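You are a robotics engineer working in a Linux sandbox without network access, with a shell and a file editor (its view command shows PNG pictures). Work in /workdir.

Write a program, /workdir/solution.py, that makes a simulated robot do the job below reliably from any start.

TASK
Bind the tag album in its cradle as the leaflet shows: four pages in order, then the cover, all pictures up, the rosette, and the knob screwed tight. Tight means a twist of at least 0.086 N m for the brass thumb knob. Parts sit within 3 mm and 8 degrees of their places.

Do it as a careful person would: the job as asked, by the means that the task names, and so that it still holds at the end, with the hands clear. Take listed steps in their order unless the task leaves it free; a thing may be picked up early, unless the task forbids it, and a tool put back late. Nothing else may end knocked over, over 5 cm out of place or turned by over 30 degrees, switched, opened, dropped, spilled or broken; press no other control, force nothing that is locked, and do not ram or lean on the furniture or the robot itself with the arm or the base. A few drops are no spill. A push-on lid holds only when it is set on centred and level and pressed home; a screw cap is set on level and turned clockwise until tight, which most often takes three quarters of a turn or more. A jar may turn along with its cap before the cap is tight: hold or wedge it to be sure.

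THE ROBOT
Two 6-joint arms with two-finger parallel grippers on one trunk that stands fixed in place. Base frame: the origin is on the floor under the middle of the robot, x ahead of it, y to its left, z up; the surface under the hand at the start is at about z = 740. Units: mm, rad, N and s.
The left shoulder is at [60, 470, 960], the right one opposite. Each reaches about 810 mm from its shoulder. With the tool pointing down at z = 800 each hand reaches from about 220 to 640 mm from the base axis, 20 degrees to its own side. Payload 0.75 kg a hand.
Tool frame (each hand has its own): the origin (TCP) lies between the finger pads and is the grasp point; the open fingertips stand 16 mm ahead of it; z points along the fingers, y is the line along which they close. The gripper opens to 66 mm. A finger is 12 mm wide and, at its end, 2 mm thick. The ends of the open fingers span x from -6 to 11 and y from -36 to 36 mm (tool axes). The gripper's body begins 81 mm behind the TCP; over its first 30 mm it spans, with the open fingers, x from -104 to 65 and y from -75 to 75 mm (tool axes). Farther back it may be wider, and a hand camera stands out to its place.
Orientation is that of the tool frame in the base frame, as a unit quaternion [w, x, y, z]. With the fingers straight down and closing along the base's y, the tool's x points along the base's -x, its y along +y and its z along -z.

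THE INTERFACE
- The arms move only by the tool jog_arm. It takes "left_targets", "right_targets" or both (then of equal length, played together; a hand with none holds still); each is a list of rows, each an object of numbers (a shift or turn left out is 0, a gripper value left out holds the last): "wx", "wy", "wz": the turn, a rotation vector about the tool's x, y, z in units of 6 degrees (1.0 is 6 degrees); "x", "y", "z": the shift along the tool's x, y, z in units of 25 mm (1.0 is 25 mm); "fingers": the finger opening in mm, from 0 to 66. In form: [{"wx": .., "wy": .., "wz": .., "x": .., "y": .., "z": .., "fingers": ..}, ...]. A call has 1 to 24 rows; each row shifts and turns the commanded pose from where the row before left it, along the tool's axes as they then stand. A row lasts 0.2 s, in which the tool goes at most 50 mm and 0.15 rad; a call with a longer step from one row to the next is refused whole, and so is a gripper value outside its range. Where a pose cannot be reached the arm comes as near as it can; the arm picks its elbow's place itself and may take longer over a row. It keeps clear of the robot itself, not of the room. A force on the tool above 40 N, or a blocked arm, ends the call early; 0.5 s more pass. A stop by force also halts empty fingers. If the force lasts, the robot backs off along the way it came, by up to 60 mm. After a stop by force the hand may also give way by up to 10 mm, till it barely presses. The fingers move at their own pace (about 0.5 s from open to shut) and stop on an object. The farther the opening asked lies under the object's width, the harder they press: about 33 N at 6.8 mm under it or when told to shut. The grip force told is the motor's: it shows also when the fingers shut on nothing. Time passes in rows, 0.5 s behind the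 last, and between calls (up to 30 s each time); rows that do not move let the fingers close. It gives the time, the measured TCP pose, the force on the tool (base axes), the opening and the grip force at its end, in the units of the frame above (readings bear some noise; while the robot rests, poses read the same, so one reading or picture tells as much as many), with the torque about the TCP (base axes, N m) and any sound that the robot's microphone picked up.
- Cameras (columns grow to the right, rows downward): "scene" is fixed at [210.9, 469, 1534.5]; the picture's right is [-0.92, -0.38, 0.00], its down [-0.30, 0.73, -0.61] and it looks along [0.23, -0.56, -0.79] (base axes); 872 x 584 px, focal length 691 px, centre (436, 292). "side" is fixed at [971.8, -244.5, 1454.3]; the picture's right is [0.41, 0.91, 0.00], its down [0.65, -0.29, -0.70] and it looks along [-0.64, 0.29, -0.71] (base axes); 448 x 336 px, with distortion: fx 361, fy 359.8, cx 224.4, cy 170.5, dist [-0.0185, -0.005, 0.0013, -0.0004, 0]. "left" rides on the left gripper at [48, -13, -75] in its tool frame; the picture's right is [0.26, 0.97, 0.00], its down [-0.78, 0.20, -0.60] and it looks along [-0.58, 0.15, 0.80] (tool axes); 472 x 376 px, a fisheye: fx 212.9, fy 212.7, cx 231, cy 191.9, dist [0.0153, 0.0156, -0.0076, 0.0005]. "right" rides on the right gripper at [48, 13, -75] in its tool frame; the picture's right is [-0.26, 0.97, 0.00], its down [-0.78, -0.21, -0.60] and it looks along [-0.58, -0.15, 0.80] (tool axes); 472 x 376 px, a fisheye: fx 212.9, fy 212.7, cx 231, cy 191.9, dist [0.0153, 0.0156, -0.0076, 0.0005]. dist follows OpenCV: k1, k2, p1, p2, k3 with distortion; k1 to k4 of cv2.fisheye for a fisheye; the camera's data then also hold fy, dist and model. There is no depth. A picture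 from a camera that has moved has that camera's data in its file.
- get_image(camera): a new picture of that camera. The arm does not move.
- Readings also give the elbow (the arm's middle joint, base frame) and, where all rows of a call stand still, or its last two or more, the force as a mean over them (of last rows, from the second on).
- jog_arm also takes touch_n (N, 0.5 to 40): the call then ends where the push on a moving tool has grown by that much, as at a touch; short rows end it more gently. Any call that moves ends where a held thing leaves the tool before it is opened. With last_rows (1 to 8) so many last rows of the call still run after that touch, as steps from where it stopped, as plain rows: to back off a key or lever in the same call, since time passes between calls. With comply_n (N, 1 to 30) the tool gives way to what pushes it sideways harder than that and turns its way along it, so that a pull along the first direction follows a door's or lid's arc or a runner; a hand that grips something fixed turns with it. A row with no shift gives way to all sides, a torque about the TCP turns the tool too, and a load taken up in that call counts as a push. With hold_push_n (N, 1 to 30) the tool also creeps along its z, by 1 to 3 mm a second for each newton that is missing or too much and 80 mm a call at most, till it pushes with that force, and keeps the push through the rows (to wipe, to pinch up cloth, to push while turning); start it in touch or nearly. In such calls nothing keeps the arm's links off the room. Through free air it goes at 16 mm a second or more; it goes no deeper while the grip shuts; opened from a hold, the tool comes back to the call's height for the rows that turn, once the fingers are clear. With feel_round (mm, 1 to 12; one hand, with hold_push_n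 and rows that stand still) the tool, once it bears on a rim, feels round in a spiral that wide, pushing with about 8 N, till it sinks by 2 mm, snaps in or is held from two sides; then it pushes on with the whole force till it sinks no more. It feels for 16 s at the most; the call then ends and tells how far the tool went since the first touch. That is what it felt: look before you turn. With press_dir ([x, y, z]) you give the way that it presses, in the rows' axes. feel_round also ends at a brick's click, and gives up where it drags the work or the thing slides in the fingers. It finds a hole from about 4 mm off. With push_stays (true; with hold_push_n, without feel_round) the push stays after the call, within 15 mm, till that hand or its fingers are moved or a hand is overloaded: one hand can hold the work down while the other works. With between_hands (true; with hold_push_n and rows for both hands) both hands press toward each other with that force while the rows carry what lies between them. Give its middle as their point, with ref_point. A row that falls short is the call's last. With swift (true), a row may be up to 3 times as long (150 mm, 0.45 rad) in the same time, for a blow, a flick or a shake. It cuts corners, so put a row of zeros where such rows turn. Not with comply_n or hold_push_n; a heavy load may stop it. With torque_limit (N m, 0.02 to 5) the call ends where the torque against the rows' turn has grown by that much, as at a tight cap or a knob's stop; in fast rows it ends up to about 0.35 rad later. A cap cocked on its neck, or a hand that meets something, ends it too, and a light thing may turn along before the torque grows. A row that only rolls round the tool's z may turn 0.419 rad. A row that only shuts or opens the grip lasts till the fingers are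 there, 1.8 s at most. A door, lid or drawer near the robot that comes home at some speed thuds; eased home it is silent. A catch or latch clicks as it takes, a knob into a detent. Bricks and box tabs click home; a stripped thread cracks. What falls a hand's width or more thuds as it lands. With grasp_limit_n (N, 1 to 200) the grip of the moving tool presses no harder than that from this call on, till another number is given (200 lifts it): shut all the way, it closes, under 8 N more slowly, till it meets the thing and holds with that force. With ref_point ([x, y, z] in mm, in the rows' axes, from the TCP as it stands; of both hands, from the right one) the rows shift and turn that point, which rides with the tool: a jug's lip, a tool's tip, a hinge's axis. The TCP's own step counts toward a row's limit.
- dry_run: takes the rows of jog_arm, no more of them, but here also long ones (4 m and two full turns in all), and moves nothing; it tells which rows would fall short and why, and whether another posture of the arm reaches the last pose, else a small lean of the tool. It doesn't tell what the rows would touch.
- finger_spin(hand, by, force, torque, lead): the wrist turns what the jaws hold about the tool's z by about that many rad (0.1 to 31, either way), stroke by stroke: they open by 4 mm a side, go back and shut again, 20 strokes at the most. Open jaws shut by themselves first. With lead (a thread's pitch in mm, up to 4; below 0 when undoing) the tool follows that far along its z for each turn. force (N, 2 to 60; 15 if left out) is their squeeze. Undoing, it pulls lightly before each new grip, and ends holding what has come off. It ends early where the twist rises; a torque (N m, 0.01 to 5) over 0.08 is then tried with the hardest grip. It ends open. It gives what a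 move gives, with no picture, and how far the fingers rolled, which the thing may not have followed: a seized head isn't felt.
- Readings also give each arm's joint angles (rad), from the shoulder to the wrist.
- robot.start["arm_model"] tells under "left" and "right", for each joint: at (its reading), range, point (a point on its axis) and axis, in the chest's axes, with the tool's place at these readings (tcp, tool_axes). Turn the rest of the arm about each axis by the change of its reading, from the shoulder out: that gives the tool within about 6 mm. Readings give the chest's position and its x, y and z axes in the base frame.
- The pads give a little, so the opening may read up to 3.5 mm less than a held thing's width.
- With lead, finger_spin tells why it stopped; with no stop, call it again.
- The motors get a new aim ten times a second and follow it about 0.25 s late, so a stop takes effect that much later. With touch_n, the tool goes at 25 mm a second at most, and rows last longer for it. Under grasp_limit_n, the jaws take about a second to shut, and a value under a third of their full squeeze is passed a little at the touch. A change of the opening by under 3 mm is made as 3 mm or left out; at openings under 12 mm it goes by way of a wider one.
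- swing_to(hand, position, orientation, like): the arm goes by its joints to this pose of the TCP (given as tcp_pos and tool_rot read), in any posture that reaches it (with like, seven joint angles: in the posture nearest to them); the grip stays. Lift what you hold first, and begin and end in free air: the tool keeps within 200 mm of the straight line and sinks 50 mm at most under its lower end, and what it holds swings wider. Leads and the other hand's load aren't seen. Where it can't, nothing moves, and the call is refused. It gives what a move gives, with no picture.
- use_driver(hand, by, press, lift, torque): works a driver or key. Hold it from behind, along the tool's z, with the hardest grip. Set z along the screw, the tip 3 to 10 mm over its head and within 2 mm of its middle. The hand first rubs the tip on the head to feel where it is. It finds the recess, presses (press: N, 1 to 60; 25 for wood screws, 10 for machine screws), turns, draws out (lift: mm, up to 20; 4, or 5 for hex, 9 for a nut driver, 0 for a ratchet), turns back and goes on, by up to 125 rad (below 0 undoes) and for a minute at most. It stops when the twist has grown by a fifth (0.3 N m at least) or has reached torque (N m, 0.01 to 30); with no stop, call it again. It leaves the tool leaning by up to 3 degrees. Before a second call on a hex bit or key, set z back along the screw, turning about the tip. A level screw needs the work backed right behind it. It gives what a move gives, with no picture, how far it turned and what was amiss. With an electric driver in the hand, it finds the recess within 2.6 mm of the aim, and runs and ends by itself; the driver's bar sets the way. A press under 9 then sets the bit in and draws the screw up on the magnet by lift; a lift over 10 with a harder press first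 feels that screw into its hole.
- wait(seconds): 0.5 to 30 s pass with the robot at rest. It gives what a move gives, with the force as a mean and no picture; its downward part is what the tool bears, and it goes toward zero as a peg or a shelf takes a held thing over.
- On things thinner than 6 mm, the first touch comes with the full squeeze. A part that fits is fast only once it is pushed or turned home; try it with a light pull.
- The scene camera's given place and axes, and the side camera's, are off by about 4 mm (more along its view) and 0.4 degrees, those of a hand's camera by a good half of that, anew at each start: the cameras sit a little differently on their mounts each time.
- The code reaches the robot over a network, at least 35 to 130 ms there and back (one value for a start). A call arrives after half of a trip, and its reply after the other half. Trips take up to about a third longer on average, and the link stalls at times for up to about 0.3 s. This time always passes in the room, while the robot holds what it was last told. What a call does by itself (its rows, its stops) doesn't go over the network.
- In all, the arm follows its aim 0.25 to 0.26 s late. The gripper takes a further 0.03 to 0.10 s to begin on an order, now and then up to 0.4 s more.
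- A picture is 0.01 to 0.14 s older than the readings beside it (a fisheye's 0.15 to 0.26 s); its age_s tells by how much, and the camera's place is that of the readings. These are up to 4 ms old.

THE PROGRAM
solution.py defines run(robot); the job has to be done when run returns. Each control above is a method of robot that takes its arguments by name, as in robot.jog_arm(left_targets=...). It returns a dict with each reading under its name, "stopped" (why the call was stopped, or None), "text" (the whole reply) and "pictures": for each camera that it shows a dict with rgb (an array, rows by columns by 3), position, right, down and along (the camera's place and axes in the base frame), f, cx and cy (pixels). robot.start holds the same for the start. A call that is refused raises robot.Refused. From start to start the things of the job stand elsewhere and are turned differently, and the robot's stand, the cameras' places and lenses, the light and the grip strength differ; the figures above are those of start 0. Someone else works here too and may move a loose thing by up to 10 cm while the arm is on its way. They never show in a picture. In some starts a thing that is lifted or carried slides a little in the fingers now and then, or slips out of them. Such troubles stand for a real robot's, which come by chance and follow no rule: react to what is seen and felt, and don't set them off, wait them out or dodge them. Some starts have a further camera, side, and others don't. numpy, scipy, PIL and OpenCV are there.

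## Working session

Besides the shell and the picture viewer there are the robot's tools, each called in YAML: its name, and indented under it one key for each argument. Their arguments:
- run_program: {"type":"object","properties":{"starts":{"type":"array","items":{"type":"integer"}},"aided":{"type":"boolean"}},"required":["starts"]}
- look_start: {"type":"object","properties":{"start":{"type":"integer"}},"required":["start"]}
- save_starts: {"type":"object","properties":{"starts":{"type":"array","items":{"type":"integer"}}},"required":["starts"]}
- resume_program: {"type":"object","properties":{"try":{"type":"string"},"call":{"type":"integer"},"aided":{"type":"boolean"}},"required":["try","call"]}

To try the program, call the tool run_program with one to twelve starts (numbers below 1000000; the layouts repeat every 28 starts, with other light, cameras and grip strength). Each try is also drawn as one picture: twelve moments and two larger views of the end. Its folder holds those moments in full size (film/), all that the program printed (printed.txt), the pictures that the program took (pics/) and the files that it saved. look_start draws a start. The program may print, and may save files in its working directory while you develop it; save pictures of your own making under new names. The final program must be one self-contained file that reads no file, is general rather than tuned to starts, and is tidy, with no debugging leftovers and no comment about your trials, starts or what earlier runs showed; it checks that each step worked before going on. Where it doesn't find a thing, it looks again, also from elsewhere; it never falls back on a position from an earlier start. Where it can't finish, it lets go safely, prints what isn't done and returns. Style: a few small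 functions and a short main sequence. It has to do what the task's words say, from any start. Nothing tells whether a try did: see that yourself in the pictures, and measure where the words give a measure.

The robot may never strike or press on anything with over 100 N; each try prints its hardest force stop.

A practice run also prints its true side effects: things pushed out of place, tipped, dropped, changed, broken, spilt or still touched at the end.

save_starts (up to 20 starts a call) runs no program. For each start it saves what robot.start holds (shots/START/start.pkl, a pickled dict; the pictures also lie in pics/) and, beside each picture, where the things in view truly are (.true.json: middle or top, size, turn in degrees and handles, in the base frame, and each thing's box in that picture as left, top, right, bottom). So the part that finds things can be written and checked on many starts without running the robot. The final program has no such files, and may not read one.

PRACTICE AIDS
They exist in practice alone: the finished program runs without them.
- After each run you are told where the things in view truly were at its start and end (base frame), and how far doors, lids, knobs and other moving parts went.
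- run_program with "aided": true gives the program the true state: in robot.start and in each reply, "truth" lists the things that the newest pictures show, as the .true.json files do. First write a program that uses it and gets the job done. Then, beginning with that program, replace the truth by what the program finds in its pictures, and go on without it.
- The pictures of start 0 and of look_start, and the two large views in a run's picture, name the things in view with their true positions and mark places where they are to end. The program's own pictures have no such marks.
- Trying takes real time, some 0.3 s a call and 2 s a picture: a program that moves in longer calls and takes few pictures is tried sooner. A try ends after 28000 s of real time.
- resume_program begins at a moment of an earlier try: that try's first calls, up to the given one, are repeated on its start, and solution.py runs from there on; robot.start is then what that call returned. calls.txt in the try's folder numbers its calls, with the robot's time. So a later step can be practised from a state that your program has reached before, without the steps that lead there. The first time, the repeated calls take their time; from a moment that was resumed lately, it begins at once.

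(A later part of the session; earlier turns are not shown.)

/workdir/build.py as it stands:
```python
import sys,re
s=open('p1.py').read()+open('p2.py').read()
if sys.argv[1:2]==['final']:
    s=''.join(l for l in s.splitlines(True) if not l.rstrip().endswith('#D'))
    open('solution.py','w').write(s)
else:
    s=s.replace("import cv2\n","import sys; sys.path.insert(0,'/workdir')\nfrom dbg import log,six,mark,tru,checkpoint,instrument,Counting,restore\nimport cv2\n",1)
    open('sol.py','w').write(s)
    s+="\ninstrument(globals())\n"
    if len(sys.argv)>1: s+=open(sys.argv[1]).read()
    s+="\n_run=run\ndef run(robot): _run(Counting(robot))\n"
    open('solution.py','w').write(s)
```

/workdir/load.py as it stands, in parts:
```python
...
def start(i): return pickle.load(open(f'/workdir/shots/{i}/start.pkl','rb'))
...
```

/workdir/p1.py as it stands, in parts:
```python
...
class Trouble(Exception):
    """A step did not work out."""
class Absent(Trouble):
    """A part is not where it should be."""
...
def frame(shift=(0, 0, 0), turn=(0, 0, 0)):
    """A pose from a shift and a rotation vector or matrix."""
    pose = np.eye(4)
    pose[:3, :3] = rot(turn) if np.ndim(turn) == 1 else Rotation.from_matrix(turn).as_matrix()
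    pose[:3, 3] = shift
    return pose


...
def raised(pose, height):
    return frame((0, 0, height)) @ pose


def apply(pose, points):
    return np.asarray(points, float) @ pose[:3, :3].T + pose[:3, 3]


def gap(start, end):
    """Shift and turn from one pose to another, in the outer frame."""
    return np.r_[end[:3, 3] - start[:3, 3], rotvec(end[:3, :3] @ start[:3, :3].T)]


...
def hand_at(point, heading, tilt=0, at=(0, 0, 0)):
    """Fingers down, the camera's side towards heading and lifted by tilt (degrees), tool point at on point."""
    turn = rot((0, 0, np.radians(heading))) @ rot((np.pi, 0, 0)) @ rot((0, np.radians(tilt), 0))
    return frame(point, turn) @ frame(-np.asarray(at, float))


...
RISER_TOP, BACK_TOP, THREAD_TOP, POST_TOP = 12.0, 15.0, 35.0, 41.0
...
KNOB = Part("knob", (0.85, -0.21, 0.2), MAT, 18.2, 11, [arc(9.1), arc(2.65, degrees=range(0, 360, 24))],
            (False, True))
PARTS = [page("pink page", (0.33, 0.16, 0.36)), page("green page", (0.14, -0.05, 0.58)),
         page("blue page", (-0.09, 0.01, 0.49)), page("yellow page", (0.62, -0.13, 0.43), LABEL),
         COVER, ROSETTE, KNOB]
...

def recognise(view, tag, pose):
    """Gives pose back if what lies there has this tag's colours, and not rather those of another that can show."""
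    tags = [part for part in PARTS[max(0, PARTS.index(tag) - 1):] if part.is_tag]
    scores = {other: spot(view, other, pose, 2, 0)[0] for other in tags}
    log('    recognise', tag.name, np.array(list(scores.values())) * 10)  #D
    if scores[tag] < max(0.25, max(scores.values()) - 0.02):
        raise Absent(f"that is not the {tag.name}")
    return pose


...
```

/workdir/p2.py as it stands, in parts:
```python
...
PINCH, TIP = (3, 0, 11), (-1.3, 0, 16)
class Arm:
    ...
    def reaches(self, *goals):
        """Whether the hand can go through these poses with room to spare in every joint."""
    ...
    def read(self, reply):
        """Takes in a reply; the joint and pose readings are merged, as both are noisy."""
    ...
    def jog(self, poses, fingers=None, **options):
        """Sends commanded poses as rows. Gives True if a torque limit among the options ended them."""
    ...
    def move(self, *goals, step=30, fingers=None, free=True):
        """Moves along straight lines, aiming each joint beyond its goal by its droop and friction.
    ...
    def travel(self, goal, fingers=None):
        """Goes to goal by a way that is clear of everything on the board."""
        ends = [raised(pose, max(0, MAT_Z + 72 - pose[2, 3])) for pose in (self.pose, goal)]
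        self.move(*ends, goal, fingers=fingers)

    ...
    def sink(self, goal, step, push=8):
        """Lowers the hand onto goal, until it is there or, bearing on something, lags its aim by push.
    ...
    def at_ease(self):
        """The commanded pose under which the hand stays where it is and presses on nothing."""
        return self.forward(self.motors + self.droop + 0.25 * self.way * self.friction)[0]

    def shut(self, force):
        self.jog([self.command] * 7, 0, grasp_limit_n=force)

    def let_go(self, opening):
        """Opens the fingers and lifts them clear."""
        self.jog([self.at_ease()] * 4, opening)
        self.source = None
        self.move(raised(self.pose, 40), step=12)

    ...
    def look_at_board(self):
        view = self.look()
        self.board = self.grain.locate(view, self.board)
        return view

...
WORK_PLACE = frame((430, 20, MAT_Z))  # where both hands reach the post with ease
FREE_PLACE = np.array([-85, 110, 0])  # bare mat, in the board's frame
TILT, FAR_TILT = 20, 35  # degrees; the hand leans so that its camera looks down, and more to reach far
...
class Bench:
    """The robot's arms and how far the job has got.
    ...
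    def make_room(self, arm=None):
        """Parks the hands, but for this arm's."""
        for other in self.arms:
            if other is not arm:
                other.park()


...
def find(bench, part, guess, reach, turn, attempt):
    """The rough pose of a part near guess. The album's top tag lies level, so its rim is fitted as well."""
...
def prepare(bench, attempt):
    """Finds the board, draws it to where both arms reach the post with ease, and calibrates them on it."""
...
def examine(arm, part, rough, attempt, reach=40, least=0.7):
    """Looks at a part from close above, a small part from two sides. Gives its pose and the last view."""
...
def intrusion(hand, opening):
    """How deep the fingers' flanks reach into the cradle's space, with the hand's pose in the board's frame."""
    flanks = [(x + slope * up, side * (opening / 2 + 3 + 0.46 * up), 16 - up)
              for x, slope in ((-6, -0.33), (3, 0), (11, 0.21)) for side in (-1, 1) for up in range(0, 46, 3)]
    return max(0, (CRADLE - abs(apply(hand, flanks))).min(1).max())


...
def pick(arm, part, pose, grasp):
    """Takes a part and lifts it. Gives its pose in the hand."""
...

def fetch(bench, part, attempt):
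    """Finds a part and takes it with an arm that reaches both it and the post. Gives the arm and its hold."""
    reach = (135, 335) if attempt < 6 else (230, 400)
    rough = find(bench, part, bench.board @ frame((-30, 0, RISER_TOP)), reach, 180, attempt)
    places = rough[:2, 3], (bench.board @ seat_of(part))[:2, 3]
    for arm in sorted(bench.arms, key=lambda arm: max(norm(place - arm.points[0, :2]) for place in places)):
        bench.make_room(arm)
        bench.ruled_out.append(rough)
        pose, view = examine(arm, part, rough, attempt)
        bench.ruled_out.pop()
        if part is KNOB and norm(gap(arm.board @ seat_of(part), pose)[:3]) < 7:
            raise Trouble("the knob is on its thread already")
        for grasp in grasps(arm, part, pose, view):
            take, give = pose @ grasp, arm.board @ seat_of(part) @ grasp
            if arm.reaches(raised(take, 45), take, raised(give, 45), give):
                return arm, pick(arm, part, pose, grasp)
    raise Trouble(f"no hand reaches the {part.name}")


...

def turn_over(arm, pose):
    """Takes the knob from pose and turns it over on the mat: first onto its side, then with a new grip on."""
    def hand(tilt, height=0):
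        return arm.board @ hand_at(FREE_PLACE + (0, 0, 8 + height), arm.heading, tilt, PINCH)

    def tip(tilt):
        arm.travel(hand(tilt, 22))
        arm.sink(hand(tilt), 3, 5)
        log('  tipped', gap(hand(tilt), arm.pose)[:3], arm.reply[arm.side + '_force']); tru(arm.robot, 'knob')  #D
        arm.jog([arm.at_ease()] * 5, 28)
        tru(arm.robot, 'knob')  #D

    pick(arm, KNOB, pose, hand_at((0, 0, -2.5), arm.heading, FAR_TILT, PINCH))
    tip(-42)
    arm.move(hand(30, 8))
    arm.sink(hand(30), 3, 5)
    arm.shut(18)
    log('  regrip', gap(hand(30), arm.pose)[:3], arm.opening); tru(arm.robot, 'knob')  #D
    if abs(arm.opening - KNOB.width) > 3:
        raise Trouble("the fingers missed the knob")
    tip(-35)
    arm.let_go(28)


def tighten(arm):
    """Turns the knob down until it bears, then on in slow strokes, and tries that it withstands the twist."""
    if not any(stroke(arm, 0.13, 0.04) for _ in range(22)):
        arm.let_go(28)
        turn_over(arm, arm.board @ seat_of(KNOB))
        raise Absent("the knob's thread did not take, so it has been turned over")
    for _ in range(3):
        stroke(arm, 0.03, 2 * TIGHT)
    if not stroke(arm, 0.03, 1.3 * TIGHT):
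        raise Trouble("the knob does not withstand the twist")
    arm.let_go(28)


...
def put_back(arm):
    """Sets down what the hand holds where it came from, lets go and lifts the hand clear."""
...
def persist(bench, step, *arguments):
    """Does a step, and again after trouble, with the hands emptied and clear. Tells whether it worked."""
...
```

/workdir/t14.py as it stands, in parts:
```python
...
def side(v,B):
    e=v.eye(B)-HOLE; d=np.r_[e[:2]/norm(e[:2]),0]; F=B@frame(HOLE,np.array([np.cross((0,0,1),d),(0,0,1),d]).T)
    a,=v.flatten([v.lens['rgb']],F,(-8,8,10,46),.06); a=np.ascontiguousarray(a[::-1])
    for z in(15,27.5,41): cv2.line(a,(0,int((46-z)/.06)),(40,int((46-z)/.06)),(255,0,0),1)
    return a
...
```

```bash
cd /workdir; for s in 22 23 27 29 26 17 24; do echo == $s; grep -E "TROUBLE|FLIPPED|FETCHED|tipped|regrip|  T |grip |crowding|!!" runs/033_start$s/log.txt | cut -c1-190; done
```

```text
== 22
    crowding [((20, 0), 0.3), ((20, -30), 0.33), ((20, 30), 0.33), ((20, -60), 0.37), ((20, -90), 0.4)]
    grip 18.00 15.10 [ 0.3  0.8 -0.3] depth -2.33
FETCHED left
    grip 18.00 14.60 [ 0.1  0.2 -0.9] depth -1.94
  tipped [ 0.8 -1.   0.4] [6.3, -11.1, 7.3]
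        T ('thumb kno', [372.0, 143.0, 757.0], 174.0, 90)
        T ('thumb kno', [369.0, 143.0, 757.0], 175.0, 90)
  regrip [-0.5  1.2 -1.5] 18.20
        T ('thumb kno', [370.0, 143.0, 757.0], 176.0, 90)
  tipped [-0.3 -0.4  0. ] [-7.9, 10.4, 4.2]
        T ('thumb kno', [370.0, 141.0, 758.0], -158.0, 154)
        T ('thumb kno', [370.0, 137.0, 753.0], -155.0, 180)
FLIPPED 0
        T ('thumb kno', [370.0, 137.0, 753.0], -155.0, 180)
TROUBLE the knob is not where it was expected
        T ('thumb kno', [328.0, 54.0, 753.0], -156.0, 180)
== 23
    crowding [((20, 0), 0.3), ((20, -30), 0.33), ((20, 30), 0.33), ((20, -60), 0.39), ((20, -120), 0.43)]
    grip 17.40 16.10 [-0.  -0.1  0.5] depth -2.33
FETCHED left
    grip 17.40 16.20 [ 0.9 -0.1 -0.7] depth -2.00
  tipped [-0.  -1.   0.7] [-0.5, -1.2, 8.8]
        T ('thumb kno', [357.0, 140.0, 758.0], 163.0, 82)
        T ('thumb kno', [360.0, 139.0, 757.0], 174.0, 90)
  regrip [-0.3  0.7 -2.1] 18.00
        T ('thumb kno', [355.0, 139.0, 757.0], 174.0, 90)
  tipped [ 0.3 -0.8 -0.4] [0.3, -0.3, 3.4]
        T ('thumb kno', [357.0, 135.0, 757.0], -109.0, 154)
        T ('thumb kno', [356.0, 132.0, 753.0], -109.0, 180)
FLIPPED 0
        T ('thumb kno', [356.0, 132.0, 753.0], -109.0, 180)
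    grip 18.00 16.80 [ 0.8  0.2 -0.5] depth -1.94
  tipped [-0.  -1.2  0.9] [4.3, -8.3, 7.9]
        T ('thumb kno', [358.0, 140.0, 758.0], -148.0, 100)
        T ('thumb kno', [358.0, 139.0, 757.0], 175.0, 90)
  regrip [-0.6  0.2  0.3] 18.00
        T ('thumb kno', [355.0, 140.0, 757.0], 179.0, 92)
  tipped [-0.8  0.9 -0.4] [-6.1, 8.5, 5.6]
        T ('thumb kno', [356.0, 140.0, 757.0], 107.0, 28)
        T ('thumb kno', [356.0, 136.0, 753.0], 104.0, 0)
FLIPPED 1
        T ('thumb kno', [356.0, 136.0, 753.0], 104.0, 0)
== 27
    crowding [((20, 0), 0.3), ((20, -30), 0.33), ((20, 30), 0.33), ((20, -60), 0.37), ((35, 0), 0.45)]
    grip 17.90 16.00 [ 0.3  0.5 -0.5] depth -2.33
FETCHED left
    grip 17.70 15.90 [ 0.8 -0.3 -0.2] depth -1.94
  tipped [-0.  -1.3  2.1] [1.0, -4.4, 9.9]
        T ('thumb kno', [348.0, 129.0, 758.0], 2.0, 84)
        T ('thumb kno', [351.0, 127.0, 757.0], 0.0, 90)
  regrip [-0.2 -0.3  0.2] 18.20
        T ('thumb kno', [349.0, 127.0, 757.0], -1.0, 90)
  tipped [-0.8  1.1  0.7] [-8.0, 13.6, 4.8]
        T ('thumb kno', [347.0, 128.0, 758.0], -1.0, 155)
        T ('thumb kno', [348.0, 124.0, 753.0], -1.0, 180)
FLIPPED 0
        T ('thumb kno', [348.0, 124.0, 753.0], -1.0, 180)
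    grip 18.20 16.00 [ 0.7  0.9 -1.3] depth -1.94
  tipped [-0.7  0.2  3.9] [-6.2, 10.3, 7.9]
        T ('thumb kno', [347.0, 130.0, 758.0], -1.0, 100)
        T ('thumb kno', [347.0, 128.0, 757.0], -1.0, 90)
  regrip [-0.7  0.1 -0.2] 17.90
        T ('thumb kno', [348.0, 127.0, 757.0], -1.0, 91)
  tipped [ 0.9 -2.3  0. ] [3.0, -6.4, 4.0]
        T ('thumb kno', [349.0, 124.0, 758.0], -11.0, 26)
        T ('thumb kno', [349.0, 121.0, 753.0], -12.0, 0)
FLIPPED 1
        T ('thumb kno', [349.0, 121.0, 753.0], -12.0, 0)
== 29
    crowding [((20, 0), 0.3), ((20, -30), 0.33), ((20, 30), 0.33), ((20, -60), 0.37), ((20, -90), 0.4)]
    grip 17.40 16.00 [-1.  0. -1.] depth -2.33
FETCHED left
    grip 17.40 15.50 [ 2.4 -1.5  0.3] depth -1.94
  tipped [ 0.3 -1.5  0.4] [-1.1, 0.9, 3.9]
        T ('thumb kno', [350.0, 135.0, 759.0], -6.0, 75)
        T ('thumb kno', [347.0, 133.0, 757.0], -1.0, 90)
  regrip [-1.   0.6 -1.4] 18.10
        T ('thumb kno', [346.0, 133.0, 757.0], -1.0, 90)
  tipped [0.3 0.7 0.6] [-5.2, 6.5, 3.5]
        T ('thumb kno', [349.0, 133.0, 760.0], 3.0, 155)
        T ('thumb kno', [349.0, 129.0, 753.0], 3.0, 180)
FLIPPED 0
        T ('thumb kno', [350.0, 129.0, 753.0], 4.0, 180)
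    grip 18.10 15.70 [-0.5  0.8 -1. ] depth -2.25
  tipped [-0.1 -1.  -0.2] [-0.9, -0.7, 5.6]
        T ('thumb kno', [350.0, 136.0, 758.0], 0.0, 94)
        T ('thumb kno', [351.0, 136.0, 757.0], 0.0, 90)
  regrip [ 0.7  1.2 -0.9] 18.10
        T ('thumb kno', [348.0, 135.0, 757.0], -1.0, 90)
  tipped [-1.   0.5  0.3] [-8.2, 10.1, 4.0]
        T ('thumb kno', [348.0, 135.0, 760.0], 1.0, 24)
        T ('thumb kno', [349.0, 132.0, 753.0], 1.0, 0)
FLIPPED 1
        T ('thumb kno', [349.0, 132.0, 753.0], 1.0, 0)
== 26
    crowding [((2, -90), 0.58), ((35, 30), 0.62), ((20, 30), 0.71), ((20, -90), 0.81), ((2, -60), 1.18)]
    grip 17.70 17.20 [-1.2  0.8 -3.5] depth -3.35
FETCHED left
== 17
    crowding [((2, -90), 0.59), ((20, -90), 1.16), ((35, 30), 1.47), ((2, -60), 1.48), ((2, -120), 1.54)]
    grip 17.90 15.70 [-1.8 -0.  -1.4] depth -3.35
FETCHED left
TROUBLE the knob is not where it was expected
        T ('thumb kno', [376.0, 117.0, 753.0], 35.0, 0)
    grip 18.20 16.10 [ 1.1 -0.6 -0.9] depth -1.99
  tipped [ 0.6 -0.7  1.2] [5.0, -7.2, 6.0]
        T ('thumb kno', [349.0, 125.0, 758.0], 9.0, 77)
        T ('thumb kno', [349.0, 122.0, 757.0], 0.0, 90)
  regrip [-0.3 -0.   0.4] 18.20
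        T ('thumb kno', [348.0, 122.0, 757.0], 0.0, 90)
!! STOP stopped in row 5 (left hand): the held thing left the tool; the commanded pose is now the measured one
TROUBLE stopped in row 5 (left hand): the held thing left the tool; the commanded pose is now the measured one
        T ('thumb kno', [341.0, 123.0, 757.0], 16.0, 90)
== 24
    crowding [((2, -90), 0.99), ((20, -90), 1.49), ((35, 30), 1.87), ((20, 30), 1.92), ((2, 0), 1.96)]
    grip 18.10 14.80 [ 0.5 -0.4 -2.2] depth -3.68
FETCHED left
```

```bash
cd /workdir; python3 - <<'E'
s=open('p1.py').read()
s=s.replace('''def recognise(view, tag, pose):''','''def lying_knob(view, guess):
    """The pose, with x along its axis, of the knob on its side: a brass patch of its size in the plane of guess."""
    tones, _ = view.tones(guess, (-45, 45, -45, 45), 0.5, 1)
    brass = np.uint8(tones[..., 0] > 0.35)
    for patch in cv2.findContours(brass, cv2.RETR_EXTERNAL, cv2.CHAIN_APPROX_NONE)[0]:
        centre, sides, angle = cv2.minAreaRect(patch)
        short, long = np.sort(sides) / 2
        purple = np.median(tones[..., 1][cv2.fillPoly(0 * brass, [patch], 1) > 0])
        if short > 4: log(f'    patch v{getattr(view, "n", 0)}', np.array(centre) / 2 - 45, short, long, angle, purple)  #D
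        if abs(long - KNOB.width) < 2.5 and -2 < short - KNOB.thickness < 4 and purple < -0.1:
            return guess @ frame((*np.divide(centre, 2) - 45, 0), (0, 0, np.radians(angle + 90 * np.argmin(sides))))
    raise Absent("the knob is not where it was expected")


def recognise(view, tag, pose):''')
open('p1.py','w').write(s)
s=open('p2.py').read()
old=s[s.index('def turn_over('):s.index('def tighten(')]
s=s.replace(old,'')
new='''def topple(arm, tilt):
    """Sets the held knob down on the free place, leaning the hand by tilt so that the knob topples on from there."""
    goal = arm.board @ hand_at(FREE_PLACE, arm.heading, tilt, PINCH)
    arm.travel(raised(goal, 22))
    arm.sink(goal, 3, 5)
    arm.jog([arm.at_ease()] * 5, 28)
    log('  toppled'); tru(arm.robot, 'knob')  #D


def stand_up(arm, grasp):
    """Takes the knob, which lies on its side between the open fingers, and stands it on one of its faces."""
    arm.sink(grasp, 3, 5)
    arm.shut(18)
    log('  regrip', gap(grasp, arm.pose)[:3], arm.opening); tru(arm.robot, 'knob')  #D
    if abs(arm.opening - KNOB.width) > 3:
        raise Trouble("the fingers missed the knob")
    topple(arm, -40)
    arm.let_go(28)


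def turn_over(arm, pose):
    """Takes the knob from pose and turns it over on the mat, by way of its side."""
    pick(arm, KNOB, pose, hand_at((0, 0, -2.5), arm.heading, FAR_TILT, PINCH))
    topple(arm, -40)
    grasp = arm.board @ hand_at(FREE_PLACE, arm.heading, TILT, PINCH)
    arm.move(raised(grasp, 8))
    stand_up(arm, grasp)


def set_upright(arm, rough):
    """Looks straight down for the knob lying on its side on the mat, and stands it up."""
    place = frame((*apply(inv(arm.board), rough[:3, 3])[:2], KNOB.width / 2))
    for _ in range(2):
        arm.travel(arm.board @ hand_at(place[:3, 3] + (0, 0, 135), arm.heading, TILT, arm.mount[:3, 3]), 66)
        view = arm.look_at_board()
        with suppress(Absent):
            place = inv(arm.board) @ lying_knob(view, arm.board @ frame(place[:3, 3]))
    place = inv(arm.board) @ lying_knob(view, arm.board @ place)
    log('  lying', six(place)); tru(arm.robot, 'knob', 'back')  #D
    options = [place @ hand_at((0, 0, -1), heading, tilt, PINCH) for tilt in (TILT, 5) for heading in (0, 180)]
    for option in sorted(options, key=lambda option: intrusion(option, 34)):
        grasp = arm.board @ option
        if arm.reaches(raised(grasp, 60), grasp):
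            arm.travel(raised(grasp, 22), 34)
            return stand_up(arm, grasp)
    raise Trouble("no hand reaches the knob")


def fetch('''
s=s.replace('def fetch(',new,1)
s=s.replace('''        pose, view = examine(arm, part, rough, attempt)
        bench.ruled_out.pop()
''','''        try:
            pose, view = examine(arm, part, rough, attempt)
        except Absent:
            if part is not KNOB:
                raise
            set_upright(arm, rough)
            rough = arm.board @ frame(FREE_PLACE + (0, 0, 3))
            pose, view = examine(arm, part, rough, attempt)
        bench.ruled_out.pop()
''')
s=s.replace("FREE_PLACE = np.array([-85, 110, 0])  # bare mat, in the board's frame","FREE_PLACE = np.array([-85, 110, 8])  # where the fingers hold the knob on bare mat, in the board's frame")
open('p2.py','w').write(s)
E
cat > x_side.py <<'E'
def only_fetch(bench, attempt):
    arm, held = fetch(bench, KNOB, attempt); log('FETCHED', arm.side); bench.arm = arm
def run(robot):
    bench = Bench(robot); prepare(bench, 0)
    arm = bench.arms[0]; rng = np.random.default_rng(int(robot.start['pictures']['scene']['rgb'].sum()))
    for k in range(2):
        if k == 0 and not persist(bench, only_fetch): return
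        put_back(bench.arm); bench.make_room(arm)
        try:
            rough = find(bench, KNOB, bench.board @ frame((-30, 0, RISER_TOP)), (135, 335), 180, 0)
            pose, view = examine(arm, KNOB, rough, 0)
            pick(arm, KNOB, pose, hand_at((0, 0, -2.5), arm.heading, FAR_TILT, PINCH))
            for _ in range(200):
                p = [(rng.uniform(-110, -60), rng.uniform(-10, 120), 8), (rng.uniform(-50, 50), rng.uniform(90, 120), 8)][k]
                hd = rng.uniform(-230, -70); goal = arm.board @ hand_at(p, hd, -38, PINCH)
                cam = apply(inv(arm.board) @ goal, (60, 0, -78))
                if (abs(cam[0]) > 75 or abs(cam[1]) > 105) and intrusion(inv(arm.board) @ goal, 30) == 0 and arm.reaches(raised(goal, 60), goal): break
            else: goal = arm.board @ hand_at(FREE_PLACE, -90, -38, PINCH)
            arm.travel(raised(goal, 22)); arm.sink(goal, 3, 5); arm.let_go(28); bench.make_room(); log('LAID'); tru(robot, 'knob', 'back')
        except Trouble as t:
            log('TROUBLE', t); put_back(arm)
        globals()['ATTEMPTS'] = 4
        if not persist(bench, only_fetch): log('GAVE UP'); return
E
python3 build.py x_side.py; python3 -c "import solution"
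```

```text
(no output)
```

run_program:
  starts: [22,23,27,29,28,20,38,42]
  aided: true

```text
start 22: the program ran to its end; ended at 279 s after 227 calls; force stops 0; side effects: album knob is still touched; picture: runs/034_start22/film.png
truly, at the start (base frame, mm): pink tag page middle [439.0, -155.0, 759.0], turned -90.0 degrees; green tag page middle [614.0, 225.0, 759.0], turned -90.0 degrees; blue tag page middle [574.0, -155.0, 759.0], turned -90.0 degrees; yellow tag page middle [414.0, 225.0, 759.0], turned -90.0 degrees; album front cover middle [514.0, 225.0, 759.0], turned -90.0 degrees; rosette washer middle [444.0, -25.0, 759.0], turned -90.0 degrees; brass thumb knob middle [428.0, 89.0, 753.0], turned 139.0 degrees; album project board middle [514.0, 35.0, 762.0], turned -90.0 degrees; album back cover middle [544.0, 35.0, 774.0], turned -90.0 degrees
truly, at the end (base frame, mm): pink tag page middle [324.0, -160.0, 759.0], turned -94.0 degrees; green tag page middle [534.0, 202.0, 759.0], turned -96.0 degrees; blue tag page middle [458.0, -171.0, 759.0], turned -94.0 degrees; yellow tag page middle [335.0, 222.0, 759.0], turned -95.0 degrees; album front cover middle [434.0, 212.0, 759.0], turned -96.0 degrees; rosette washer middle [341.0, -31.0, 759.0], turned -95.0 degrees; brass thumb knob middle [377.0, 135.0, 794.0], turned -151.0 degrees; album project board middle [413.0, 24.0, 762.0], turned -95.0 degrees; album back cover middle [444.0, 21.0, 774.0], turned -95.0 degrees

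start 23: the program ran to its end; ended at 337 s after 278 calls; force stops 0; side effects: album knob is still touched; picture: runs/034_start23/film.png
truly, at the start (base frame, mm): pink tag page middle [439.0, -205.0, 759.0], turned -90.0 degrees; green tag page middle [614.0, 175.0, 759.0], turned -90.0 degrees; blue tag page middle [574.0, -205.0, 759.0], turned -90.0 degrees; yellow tag page middle [414.0, 175.0, 759.0], turned -90.0 degrees; album front cover middle [514.0, 175.0, 759.0], turned -90.0 degrees; rosette washer middle [444.0, -75.0, 759.0], turned -90.0 degrees; brass thumb knob middle [465.0, 68.0, 753.0], turned 126.0 degrees; album project board middle [514.0, -15.0, 762.0], turned -90.0 degrees; album back cover middle [544.0, -15.0, 774.0], turned -90.0 degrees
truly, at the end (base frame, mm): pink tag page middle [311.0, -160.0, 759.0], turned -94.0 degrees; green tag page middle [522.0, 201.0, 759.0], turned -96.0 degrees; blue tag page middle [445.0, -172.0, 759.0], turned -94.0 degrees; yellow tag page middle [325.0, 221.0, 759.0], turned -96.0 degrees; album front cover middle [424.0, 212.0, 759.0], turned -99.0 degrees; rosette washer middle [329.0, -31.0, 759.0], turned -95.0 degrees; brass thumb knob middle [360.0, 131.0, 798.0], turned 130.0 degrees; album project board middle [402.0, 22.0, 762.0], turned -96.0 degrees; album back cover middle [432.0, 19.0, 774.0], turned -96.0 degrees; album leaflet middle [797.0, 101.0, 873.0], turned -94.0 degrees

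start 27: the program ran to its end; ended at 339 s after 266 calls; force stops 0; side effects: album knob is still touched; picture: runs/034_start27/film.png
truly, at the start (base frame, mm): pink tag page middle [389.0, -255.0, 759.0], turned -90.0 degrees; green tag page middle [564.0, 125.0, 759.0], turned -90.0 degrees; blue tag page middle [524.0, -255.0, 759.0], turned -90.0 degrees; yellow tag page middle [364.0, 125.0, 759.0], turned -90.0 degrees; album front cover middle [464.0, 125.0, 759.0], turned -90.0 degrees; rosette washer middle [394.0, -125.0, 759.0], turned -90.0 degrees; brass thumb knob middle [450.0, 42.0, 753.0], turned 9.0 degrees; album project board middle [464.0, -65.0, 762.0], turned -90.0 degrees; album back cover middle [494.0, -65.0, 774.0], turned -90.0 degrees
truly, at the end (base frame, mm): pink tag page middle [327.0, -179.0, 759.0], turned -91.0 degrees; green tag page middle [512.0, 197.0, 759.0], turned -92.0 degrees; blue tag page middle [461.0, -182.0, 759.0], turned -91.0 degrees; yellow tag page middle [312.0, 202.0, 759.0], turned -92.0 degrees; album front cover middle [412.0, 199.0, 759.0], turned -92.0 degrees; rosette washer middle [335.0, -49.0, 759.0], turned -91.0 degrees; brass thumb knob middle [351.0, 114.0, 799.0], turned 0.0 degrees; album project board middle [406.0, 9.0, 762.0], turned -92.0 degrees; album back cover middle [437.0, 9.0, 774.0], turned -91.0 degrees

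start 29: the program ran to its end; ended at 370 s after 295 calls; force stops 0; side effects: album knob is still touched; picture: runs/034_start29/film.png
truly, at the start (base frame, mm): pink tag page middle [389.0, -305.0, 759.0], turned -90.0 degrees; green tag page middle [564.0, 75.0, 759.0], turned -90.0 degrees; blue tag page middle [524.0, -305.0, 759.0], turned -90.0 degrees; yellow tag page middle [364.0, 75.0, 759.0], turned -90.0 degrees; album front cover middle [464.0, 75.0, 759.0], turned -90.0 degrees; rosette washer middle [394.0, -175.0, 759.0], turned -90.0 degrees; brass thumb knob middle [367.0, -71.0, 753.0], turned -21.0 degrees; album project board middle [464.0, -115.0, 762.0], turned -90.0 degrees; album back cover middle [494.0, -115.0, 774.0], turned -90.0 degrees
truly, at the end (base frame, mm): pink tag page middle [327.0, -169.0, 759.0], turned -89.0 degrees; green tag page middle [507.0, 208.0, 759.0], turned -92.0 degrees; blue tag page middle [462.0, -170.0, 759.0], turned -90.0 degrees; yellow tag page middle [306.0, 211.0, 759.0], turned -91.0 degrees; album front cover middle [406.0, 210.0, 759.0], turned -91.0 degrees; rosette washer middle [332.0, -39.0, 759.0], turned -91.0 degrees; brass thumb knob middle [355.0, 128.0, 794.0], turned 29.0 degrees; album project board middle [402.0, 20.0, 762.0], turned -91.0 degrees; album back cover middle [432.0, 20.0, 774.0], turned -91.0 degrees
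Trouble: stopped in row 5 (left hand): the held thing left the tool; the commanded pose is now the measured one

start 28: the program ran to its end; ended at 265 s after 207 calls; force stops 0; side effects: album knob is still touched; picture: runs/034_start28/film.png
truly, at the start (base frame, mm): pink tag page middle [389.0, -205.0, 759.0], turned -90.0 degrees; green tag page middle [564.0, 175.0, 759.0], turned -90.0 degrees; blue tag page middle [524.0, -205.0, 759.0], turned -90.0 degrees; yellow tag page middle [364.0, 175.0, 759.0], turned -90.0 degrees; album front cover middle [464.0, 175.0, 759.0], turned -90.0 degrees; rosette washer middle [394.0, -75.0, 759.0], turned -90.0 degrees; brass thumb knob middle [431.0, 32.0, 753.0], turned -152.0 degrees; album back cover middle [494.0, -15.0, 774.0], turned -90.0 degrees; album project board middle [464.0, -15.0, 762.0], turned -90.0 degrees
truly, at the end (base frame, mm): pink tag page middle [325.0, -170.0, 759.0], turned -91.0 degrees; green tag page middle [510.0, 205.0, 759.0], turned -92.0 degrees; blue tag page middle [460.0, -174.0, 759.0], turned -91.0 degrees; yellow tag page middle [311.0, 211.0, 759.0], turned -92.0 degrees; album front cover middle [410.0, 208.0, 759.0], turned -92.0 degrees; rosette washer middle [334.0, -40.0, 759.0], turned -91.0 degrees; brass thumb knob middle [297.0, 107.0, 795.0], turned 143.0 degrees; album project board middle [404.0, 18.0, 762.0], turned -92.0 degrees; album back cover middle [434.0, 17.0, 774.0], turned -91.0 degrees

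start 20: the program ran to its end; ended at 338 s after 255 calls; force stops 0; side effects: album knob is still touched; picture: runs/034_start20/film.png
truly, at the start (base frame, mm): pink tag page middle [339.0, -155.0, 759.0], turned -90.0 degrees; green tag page middle [514.0, 225.0, 759.0], turned -90.0 degrees; blue tag page middle [474.0, -155.0, 759.0], turned -90.0 degrees; yellow tag page middle [314.0, 225.0, 759.0], turned -90.0 degrees; album front cover middle [414.0, 225.0, 759.0], turned -90.0 degrees; rosette washer middle [344.0, -25.0, 759.0], turned -90.0 degrees; brass thumb knob middle [391.0, 105.0, 753.0], turned 33.0 degrees; album back cover middle [444.0, 35.0, 774.0], turned -90.0 degrees; album project board middle [414.0, 35.0, 762.0], turned -90.0 degrees; album leaflet middle [723.0, -46.0, 873.0], turned -99.0 degrees
truly, at the end (base frame, mm): pink tag page middle [339.0, -155.0, 759.0], turned -90.0 degrees; green tag page middle [514.0, 225.0, 759.0], turned -90.0 degrees; blue tag page middle [474.0, -155.0, 759.0], turned -90.0 degrees; yellow tag page middle [314.0, 226.0, 759.0], turned -91.0 degrees; album front cover middle [414.0, 225.0, 759.0], turned -90.0 degrees; rosette washer middle [344.0, -25.0, 759.0], turned -90.0 degrees; brass thumb knob middle [359.0, 140.0, 799.0], turned 67.0 degrees; album project board middle [414.0, 35.0, 762.0], turned -90.0 degrees; album back cover middle [444.0, 35.0, 774.0], turned -90.0 degrees; album leaflet middle [723.0, -46.0, 873.0], turned -99.0 degrees
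Trouble: stopped in row 5 (left hand): the held thing left the tool; the commanded pose is now the measured one

start 38: the program ran to its end; ended at 292 s after 235 calls; force stops 0; side effects: album knob is still touched; picture: runs/034_start38/film.png
truly, at the start (base frame, mm): pink tag page middle [339.0, -155.0, 759.0], turned -90.0 degrees; green tag page middle [514.0, 225.0, 759.0], turned -90.0 degrees; blue tag page middle [474.0, -155.0, 759.0], turned -90.0 degrees; yellow tag page middle [314.0, 225.0, 759.0], turned -90.0 degrees; album front cover middle [414.0, 225.0, 759.0], turned -90.0 degrees; rosette washer middle [344.0, -25.0, 759.0], turned -90.0 degrees; brass thumb knob middle [331.0, 20.0, 753.0], turned 150.0 degrees; album back cover middle [444.0, 35.0, 774.0], turned -90.0 degrees; album project board middle [414.0, 35.0, 762.0], turned -90.0 degrees; album leaflet middle [733.0, -64.0, 873.0], turned -89.0 degrees
truly, at the end (base frame, mm): pink tag page middle [339.0, -155.0, 759.0], turned -90.0 degrees; green tag page middle [514.0, 225.0, 759.0], turned -90.0 degrees; blue tag page middle [474.0, -155.0, 759.0], turned -90.0 degrees; yellow tag page middle [314.0, 225.0, 759.0], turned -90.0 degrees; album front cover middle [415.0, 231.0, 759.0], turned -96.0 degrees; rosette washer middle [344.0, -25.0, 759.0], turned -90.0 degrees; brass thumb knob middle [363.0, 135.0, 800.0], turned 145.0 degrees; album project board middle [414.0, 35.0, 762.0], turned -90.0 degrees; album back cover middle [444.0, 35.0, 774.0], turned -90.0 degrees; album leaflet middle [733.0, -64.0, 873.0], turned -89.0 degrees

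start 42: the program ran to its end; ended at 346 s after 275 calls; force stops 0; side effects: album knob is still touched; picture: runs/034_start42/film.png
truly, at the start (base frame, mm): pink tag page middle [439.0, -155.0, 759.0], turned -90.0 degrees; green tag page middle [614.0, 225.0, 759.0], turned -90.0 degrees; blue tag page middle [574.0, -155.0, 759.0], turned -90.0 degrees; yellow tag page middle [414.0, 225.0, 759.0], turned -90.0 degrees; album front cover middle [514.0, 225.0, 759.0], turned -90.0 degrees; rosette washer middle [444.0, -25.0, 759.0], turned -90.0 degrees; brass thumb knob middle [526.0, 124.0, 753.0], turned 138.0 degrees; album back cover middle [544.0, 35.0, 774.0], turned -90.0 degrees; album project board middle [514.0, 35.0, 762.0], turned -90.0 degrees
truly, at the end (base frame, mm): pink tag page middle [300.0, -158.0, 759.0], turned -96.0 degrees; green tag page middle [518.0, 199.0, 759.0], turned -97.0 degrees; blue tag page middle [434.0, -173.0, 759.0], turned -96.0 degrees; yellow tag page middle [320.0, 222.0, 759.0], turned -97.0 degrees; album front cover middle [418.0, 211.0, 759.0], turned -97.0 degrees; rosette washer middle [320.0, -30.0, 759.0], turned -96.0 degrees; brass thumb knob middle [353.0, 133.0, 793.0], turned 140.0 degrees; album project board middle [395.0, 23.0, 762.0], turned -97.0 degrees; album back cover middle [425.0, 19.0, 774.0], turned -97.0 degrees
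```

```bash
cd /workdir; for s in 22 23 27 29 28 20 38 42; do echo == $s; grep -E "TROUBLE|LAID|FETCHED|GAVE|toppled|regrip|  T |find knob|patch|lying|!!" runs/034_start$s/log.txt | awk '/LAID/{f=1} f' | cut -c1-150 | sed "s/'thumb kno', //; s/('back cove.*//; s/^ *//" | tr '\n' '|' | sed 's/LAID/\nLAID/g'; echo; done
```

```text
== 22

LAID|T ([349.0, 143.0, 757.0], 151.0, 90)|find knob 0.52 [-105.  220.   12.   -0.   -0.   -0.]|find knob 0.57 [-111.  119.   12.   -0.   -0.   -0.]|find knob 0.67 [-110.  112.   12.   -0.   -0.   -0.]|patch v24 [-19.5  31.2] 26.50 51.00 90.00 -0.12|patch v24 [40. 24.] 9.00 36.00 90.00 -0.02|patch v24 [-0.2  0. ] 13.64 19.68 63.43 -0.27|patch v25 [-19.5  31.2] 26.50 51.00 90.00 -0.12|patch v25 [38. 27.] 13.00 35.00 90.00 -0.02|patch v25 [-0.  -0.1] 13.19 19.68 63.43 -0.27|patch v25 [39.4 34.2] 6.26 14.31 26.57 -0.01|patch v25 [23.8 30.8] 33.95 46.13 25.71 -0.12|patch v25 [ 0.  -0.2] 13.00 19.50 90.00 -0.27|lying [-104.5  112.3    9.1   -0.    -0.  -116.6]|T ([349.0, 143.0, 757.0], 151.0, 90) |regrip [-0.8  0.8 -0.9] 18.20|T ([349.0, 143.0, 757.0], 148.0, 90)|toppled|T ([369.0, 135.0, 753.0], -150.0, 180)|FETCHED left|find knob 0.82 [-85. 106.  12.  -0.  -0.  -0.]|!! STOP stopped in row 4 (left hand): the held thing left the tool; the commanded pose is now the measured one|TROUBLE stopped in row 4 (left hand): the held thing left the tool; the commanded pose is now the measured one|find knob 0.82 [-74. 106.  12.  -0.  -0.  -0.]|FETCHED left|
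== 23

LAID|T ([374.0, 116.0, 757.0], 147.0, 90)|find knob 0.48 [-146.  141.   12.    0.    0.   -0.]|find knob 0.61 [-88.  95.  12.   0.   0.  -0.]|patch v23 [-32.  41.] 7.00 26.00 90.00 -0.13|patch v23 [13.5 -4.1] 12.75 19.68 63.43 -0.27|patch v24 [0. 0.] 12.97 19.68 63.43 -0.26|patch v24 [ 0.  -0.2] 13.00 19.50 90.00 -0.27|lying [ -66.4   90.9    9.1   -0.     0.  -116.6]|T ([374.0, 116.0, 757.0], 147.0, 90) |regrip [-0.9  0.6 -1.2] 18.00|T ([374.0, 116.0, 757.0], 147.0, 90)|toppled|T ([360.0, 131.0, 753.0], -151.0, 180)|FETCHED left|find knob 0.66 [-82. 105.  12.   0.   0.  -0.]|
LAID|T ([409.0, 138.0, 757.0], 107.0, 90) |find knob 0.49 [-146.  141.   12.    0.    0.   -0.]|find knob 0.53 [-57. 119.  12.   0.   0.  -0.]|find knob 0.69 [-43. 117.  12.   0.   0.  -0.]|patch v35 [ 0.6 -0.3] 13.13 20.22 23.20 -0.25|patch v36 [-0.  -0.1] 13.08 20.11 24.44 -0.25|patch v36 [28.  38.8] 11.50 27.00 90.00 -0.19|patch v36 [0. 0.] 13.00 20.00 90.00 -0.25|lying [ -34.6  116.     9.1    0.     0.  -155.6]|T ([409.0, 138.0, 757.0], 107.0, 90) |regrip [-1.2  0.2 -1.9] 18.00|T ([409.0, 137.0, 757.0], 108.0, 90)|toppled|T ([360.0, 131.0, 753.0], 132.0, 0)|FETCHED left|
== 27

LAID|T ([353.0, 55.0, 757.0], -73.0, 90)|find knob 0.63 [-78.  36.  12.   0.  -0.  -0.]|patch v22 [-3.8  6. ] 13.12 20.08 18.43 -0.27|patch v23 [0.  0.1] 13.12 20.08 18.43 -0.24|patch v23 [0. 0.] 13.00 20.00 90.00 -0.24|lying [ -84.2   44.2    9.1   -0.     0.  -161.6]|T ([353.0, 55.0, 757.0], -73.0, 90) |regrip [-0.9  1.7 -1.7] 18.20|T ([352.0, 58.0, 757.0], -73.0, 90)|toppled|T ([354.0, 116.0, 753.0], 0.0, 180)|FETCHED left|find knob 0.52 [-142.  130.   12.    0.   -0.   -0.]|find knob 0.65 [-85. 104.  12.   0.  -0.  -0.]|
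LAID|T ([393.0, 103.0, 757.0], -86.0, 90)|find knob 0.50 [-142.  130.   12.    0.   -0.   -0.]|find knob 0.61 [-50.  96.  12.   0.  -0.  -0.]|patch v33 [ 6.  -4.8] 13.00 19.50 90.00 -0.23|patch v34 [-0.2 -0.1] 12.85 19.79 4.40 -0.24|patch v34 [0.  0.2] 13.00 19.50 90.00 -0.24|lying [ -45.9   93.4    9.1   -0.    -0.  -175.6]|T ([393.0, 103.0, 757.0], -86.0, 90) |regrip [ 1.6 -1.1 -1.4] 18.20|T ([393.0, 103.0, 757.0], -86.0, 90)|toppled|T ([353.0, 113.0, 753.0], 0.0, 0)|FETCHED left|
== 29

LAID|T ([347.0, 109.0, 757.0], -41.0, 90) |find knob 0.76 [-87.  89.  12.  -0.  -0.   0.]|patch v25 [ 0.6 10.6] 13.08 19.80 45.00 -0.28|patch v26 [-0.2 -0.2] 12.73 19.80 45.00 -0.27|patch v26 [ 0.  -0.1] 13.14 19.71 6.34 -0.27|lying [-85.4  88.5   9.1   0.   -0.   51.3]|T ([347.0, 109.0, 757.0], -41.0, 90) |regrip [ 0.5 -0.6 -1.4] 18.10|T ([348.0, 109.0, 757.0], -39.0, 89)|toppled|T ([350.0, 126.0, 753.0], -2.0, 180)|FETCHED left|find knob 0.85 [-86. 107.  12.  -0.  -0.   0.]|
LAID|T ([469.0, 119.0, 757.0], -101.0, 90)|find knob 0.50 [-111.  141.   12.   -0.   -0.    0.]|find knob 0.68 [ 21. 101.  12.  -0.  -0.   0.]|patch v36 [14.5 11.2] 13.43 20.00 78.69 -0.27|patch v37 [-0.2 -0.1] 13.07 19.73 80.54 -0.24|patch v37 [27.2 40. ] 9.00 34.50 90.00 -0.02|patch v37 [0. 0.] 13.00 19.00 90.00 -0.23|lying [36.2 99.7  9.1 -0.   0.  -9.5]|T ([469.0, 119.0, 757.0], -101.0, 90) |regrip [-0.3  0.3  0.3] 18.10|T ([469.0, 119.0, 757.0], -100.0, 90)|toppled|T ([350.0, 126.0, 753.0], 16.0, 0)|!! STOP stopped in row 5 (left hand): the held thing left the tool; the commanded pose is now the measured one|TROUBLE stopped in row 5 (left hand): the held thing left the tool; the commanded pose is now the measured one|find knob 0.72 [-90. 109.  12.  -0.  -0.   0.]|FETCHED left|
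== 28

LAID|T ([373.0, 79.0, 757.0], 148.0, 90)|find knob 0.69 [-63.  59.  12.   0.   0.   0.]|patch v21 [-1.6  1.5] 13.04 19.45 57.99 -0.27|patch v22 [0.1 0.2] 13.06 19.52 60.95 -0.27|patch v22 [0. 0.] 13.00 19.00 90.00 -0.27|lying [ -62.8   60.3    9.1    0.     0.  -119.1]|T ([373.0, 79.0, 757.0], 148.0, 90) |regrip [ 1.  -0.5 -1.2] 18.00|T ([375.0, 78.0, 757.0], 150.0, 90)|toppled|T ([353.0, 126.0, 753.0], 139.0, 180)|FETCHED left|find knob 0.83 [-86. 109.  12.   0.   0.   0.]|TROUBLE the knob is not where it was expected|find knob 0.84 [-142.   87.   12.    0.    0.    0.]|FETCHED left|
== 20

LAID|T ([341.0, 145.0, 757.0], -62.0, 90) |find knob 0.65 [-82. 101.  12.  -0.  -0.  -0.]|patch v14 [-13.2  19.6] 13.21 20.28 29.74 -0.20|patch v15 [-21.8  32.7] 23.50 46.50 0.00 -0.12|patch v15 [0.2 0. ] 12.97 19.90 26.57 -0.25|patch v15 [-7.3 32.2] 24.50 61.50 -0.00 -0.12|patch v15 [41.4  8.7] 4.02 10.51 63.43 -0.01|patch v15 [0. 0.] 13.00 20.00 90.00 -0.25|lying [-102.6  110.4    9.1    0.     0.  -153.4]|T ([341.0, 145.0, 757.0], -62.0, 90) |regrip [-0.1 -0.5  0.2] 18.00|T ([341.0, 146.0, 757.0], -63.0, 90)|!! STOP stopped in row 5 (left hand): the held thing left the tool; the commanded pose is now the measured one|TROUBLE stopped in row 5 (left hand): the held thing left the tool; the commanded pose is now the measured one|find knob 0.53 [-113.  107.   12.   -0.   -0.   -0.]|find knob 0.53 [-100.  118.   12.   -0.   -0.   -0.]|find knob 0.45 [-103.  144.   12.   -0.   -0.   -0.]|find knob 0.58 [-103.  117.   12.   -0.   -0.   -0.]|find knob 0.44 [-92. -56.  12.  -0.  -0.  -0.]|find knob 0.49 [ 91. 231.  12.  -0.  -0.  -0.]|FETCHED left|find knob 0.49 [ 91. 231.  12.  -0.  -0.  -0.]|find knob 0.54 [-113.  107.   12.   -0.   -0.   -0.]|find knob 0.52 [-101.  117.   12.   -0.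   -0.   -0.]|find knob 0.46 [-92. -54.  12.  -0.  -0.  -0.]|find knob 0.58 [-103.  117.   12.   -0.   -0.   -0.]|find knob 0.38 [  39. -140.   12.   -0.   -0.   -0.]|
LAID|T ([402.0, 141.0, 757.0], -58.0, 90) |find knob 0.69 [-20.  97.  12.  -0.  -0.  -0.]|patch v33 [-14.   19.6] 13.03 20.58 30.96 -0.18|patch v34 [ 0.4 -0.2] 13.08 19.75 32.47 -0.20|patch v34 [37.2 40.5] 8.00 14.50 90.00 -0.14|patch v34 [0. 0.] 13.00 19.00 90.00 -0.20|lying [ -41.5  106.2    9.1    0.    -0.  -147.5]|T ([402.0, 141.0, 757.0], -58.0, 90) |regrip [ 0.6 -0.5  0. ] 18.00|T ([402.0, 141.0, 757.0], -57.0, 90)|toppled|T ([359.0, 140.0, 753.0], 68.0, 0)|FETCHED left|
== 38

LAID|T ([336.0, 134.0, 757.0], 175.0, 90) |find knob 0.49 [-151.  150.   12.   -0.   -0.   -0.]|find knob 0.71 [-108.  100.   12.   -0.   -0.   -0.]|patch v14 [-19.5  40. ] 9.00 51.00 90.00 -0.14|patch v14 [0.2 3.6] 13.31 19.49 83.66 -0.28|patch v15 [-19.8  38.2] 12.50 50.50 90.00 -0.14|patch v15 [-0.1 -0.5] 13.27 19.52 85.60 -0.27|patch v15 [37. 21.] 15.00 47.00 90.00 -0.14|patch v15 [0. 0.] 13.00 19.00 90.00 -0.27|lying [-107.5   99.5    9.1    0.    -0.   -94.4]|T ([336.0, 134.0, 757.0], 175.0, 90) |regrip [-0.4  0.1 -1.8] 18.10|T ([336.0, 134.0, 757.0], 176.0, 90)|toppled|T ([360.0, 139.0, 753.0], -147.0, 180)|FETCHED left|find knob 0.49 [-151.  150.   12.   -0.   -0.   -0.]|find knob 0.74 [-82. 105.  12.  -0.  -0.  -0.]|
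LAID|T ([415.0, 155.0, 757.0], 100.0, 90) |find knob 0.49 [-151.  150.   12.   -0.   -0.   -0.]|find knob 0.68 [-30. 120.  12.  -0.  -0.  -0.]|patch v25 [2.  3.1] 13.07 19.97 9.46 -0.27|patch v26 [-0.2 -0.1] 13.32 20.22 9.46 -0.24|patch v26 [0. 0.] 13.00 20.00 90.00 -0.24|lying [ -28.5  120.6    9.1    0.     0.  -170.5]|T ([415.0, 155.0, 757.0], 100.0, 90) |regrip [-2.   1.  -2.8] 18.10|T ([415.0, 157.0, 757.0], 100.0, 90)|toppled|T ([360.0, 138.0, 753.0], 144.0, 0)|FETCHED left|
== 42

LAID|T ([336.0, 91.0, 757.0], 123.0, 90)|find knob 0.52 [ 73. 234.  12.  -0.  -0.  -0.]|find knob 0.68 [-103.   64.   12.   -0.   -0.   -0.]|patch v24 [15.4 -0.6] 13.08 19.80 45.00 -0.21|patch v25 [-0.4 -0.5] 13.04 19.83 38.66 -0.24|patch v25 [0. 0.] 13.00 19.00 90.00 -0.24|lying [ -96.4   60.1    9.1    0.     0.  -141.3]|T ([336.0, 91.0, 757.0], 123.0, 90) |regrip [ 1.1 -0.3  0.1] 18.20|T ([336.0, 89.0, 757.0], 122.0, 90)|toppled|T ([352.0, 134.0, 753.0], -154.0, 180)|FETCHED left|find knob 0.51 [ 73. 234.  12.  -0.  -0.  -0.]|find knob 0.63 [-91. 109.  12.  -0.  -0.  -0.]|
LAID|T ([399.0, 128.0, 757.0], 110.0, 90)|find knob 0.51 [ 73. 234.  12.  -0.  -0.  -0.]|find knob 0.69 [-46. 110.  12.  -0.  -0.  -0.]|patch v35 [17.9 -2.8] 13.86 20.12 26.57 -0.23|patch v36 [-0.6 -0.1] 13.19 19.90 26.57 -0.26|patch v36 [40.8 42. ] 5.00 7.50 90.00 -0.19|patch v36 [0. 0.] 13.00 20.00 90.00 -0.26|lying [ -37.8  105.     9.1    0.    -0.  -153.4]|T ([399.0, 128.0, 757.0], 110.0, 90) |regrip [-0.9  0.5 -3.1] 18.20|T ([399.0, 129.0, 757.0], 110.0, 90)|toppled|T ([354.0, 132.0, 753.0], 139.0, 0)|FETCHED left|
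```

```bash
cd /workdir; python3 - <<'E'
s=open('p1.py').read()
old=s[s.index('def lying_knob('):s.index('def recognise(')]
new='''def lying_knob(view, guess):
    """The pose, with x along its axis, of the knob on its side: a brass patch of its size in the plane of guess."""
    reach, size, fringe = 45, 0.5, 2
    tones, _ = view.tones(guess, (-reach, reach, -reach, reach), size, 1)
    warm = np.uint8(tones[..., 0] > 0.35)
    for patch in cv2.findContours(warm, cv2.RETR_EXTERNAL, cv2.CHAIN_APPROX_NONE)[0]:
        centre, sides, angle = cv2.minAreaRect(patch)
        excess = np.sort(sides) * size - fringe - (KNOB.thickness, KNOB.width)
        purpleness = np.median(tones[..., 1][cv2.fillPoly(0 * warm, [patch], 1) > 0])
        if min(sides) > 8: log(f'    patch v{getattr(view, "n", 0)}', np.array(centre) / 2 - 45, excess, angle, purpleness)  #D
        if abs(excess).max() < 2.2 and purpleness < KNOB.colour[1] / 2:
            x, y = np.multiply(centre, size) - reach
            return guess @ frame((x, y, 0), (0, 0, np.radians(angle + 90 * np.argmin(sides))))
    raise Absent("the knob is not where it was expected")


'''
s=s.replace(old,new)
open('p1.py','w').write(s)
s=open('p2.py').read()
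s=s.replace('''        with suppress(Absent):
            place = inv(arm.board) @ lying_knob(view, arm.board @ frame(place[:3, 3]))
    place = inv(arm.board) @ lying_knob(view, arm.board @ place)
''','''        place = inv(arm.board) @ lying_knob(view, arm.board @ place)
''')
s=s.replace('''    """Looks straight down for the knob lying on its side on the mat, and stands it up."""''','''    """Looks straight down for the knob lying on its side on the mat, and stands it up on the free place."""''')
open('p2.py','w').write(s)
E
cat > x_inv.py <<'E'
class Done(Exception): pass
_stroke, COUNT = stroke, [0]
def stroke(arm, speed, torque):
    if COUNT[0] % 22 == 0:
        t = [t for c in ('scene', 'left') for t in arm.robot.get_image(camera=c)['truth'] if 'knob' in t['name']]
        log('STROKE', t[0]['centre'], t[0]['tilt'])
        if t[0]['tilt'] < 90: raise Done
    COUNT[0] += 1
    if COUNT[0] % 22 == 1: _stroke(arm, speed, torque)
    return False
def run(robot):
    bench = Bench(robot); prepare(bench, 0); arm = bench.arms[0]
    try:
        rough = find(bench, KNOB, bench.board @ frame((-30, 0, RISER_TOP)), (135, 335), 180, 0)
        if intrusion(inv(bench.board) @ rough @ hand_at((0, 0, -2.5), arm.heading, FAR_TILT, PINCH), 34) < 1:
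            bench.make_room(arm); pose, view = examine(arm, KNOB, rough, 0); turn_over(arm, pose); log('FLIPPED')
    except Trouble as t:
        log('TROUBLE', t); put_back(arm)
    globals()['ATTEMPTS'] = 6
    try:
        for part in PARTS:
            log('=====', part.name)
            if not persist(bench, add, part): log('GAVE UP'); break
    except Done: log('DONE')
    bench.make_room()
E
python3 build.py x_inv.py; python3 -c "import solution"
```

```text
(no output)
```

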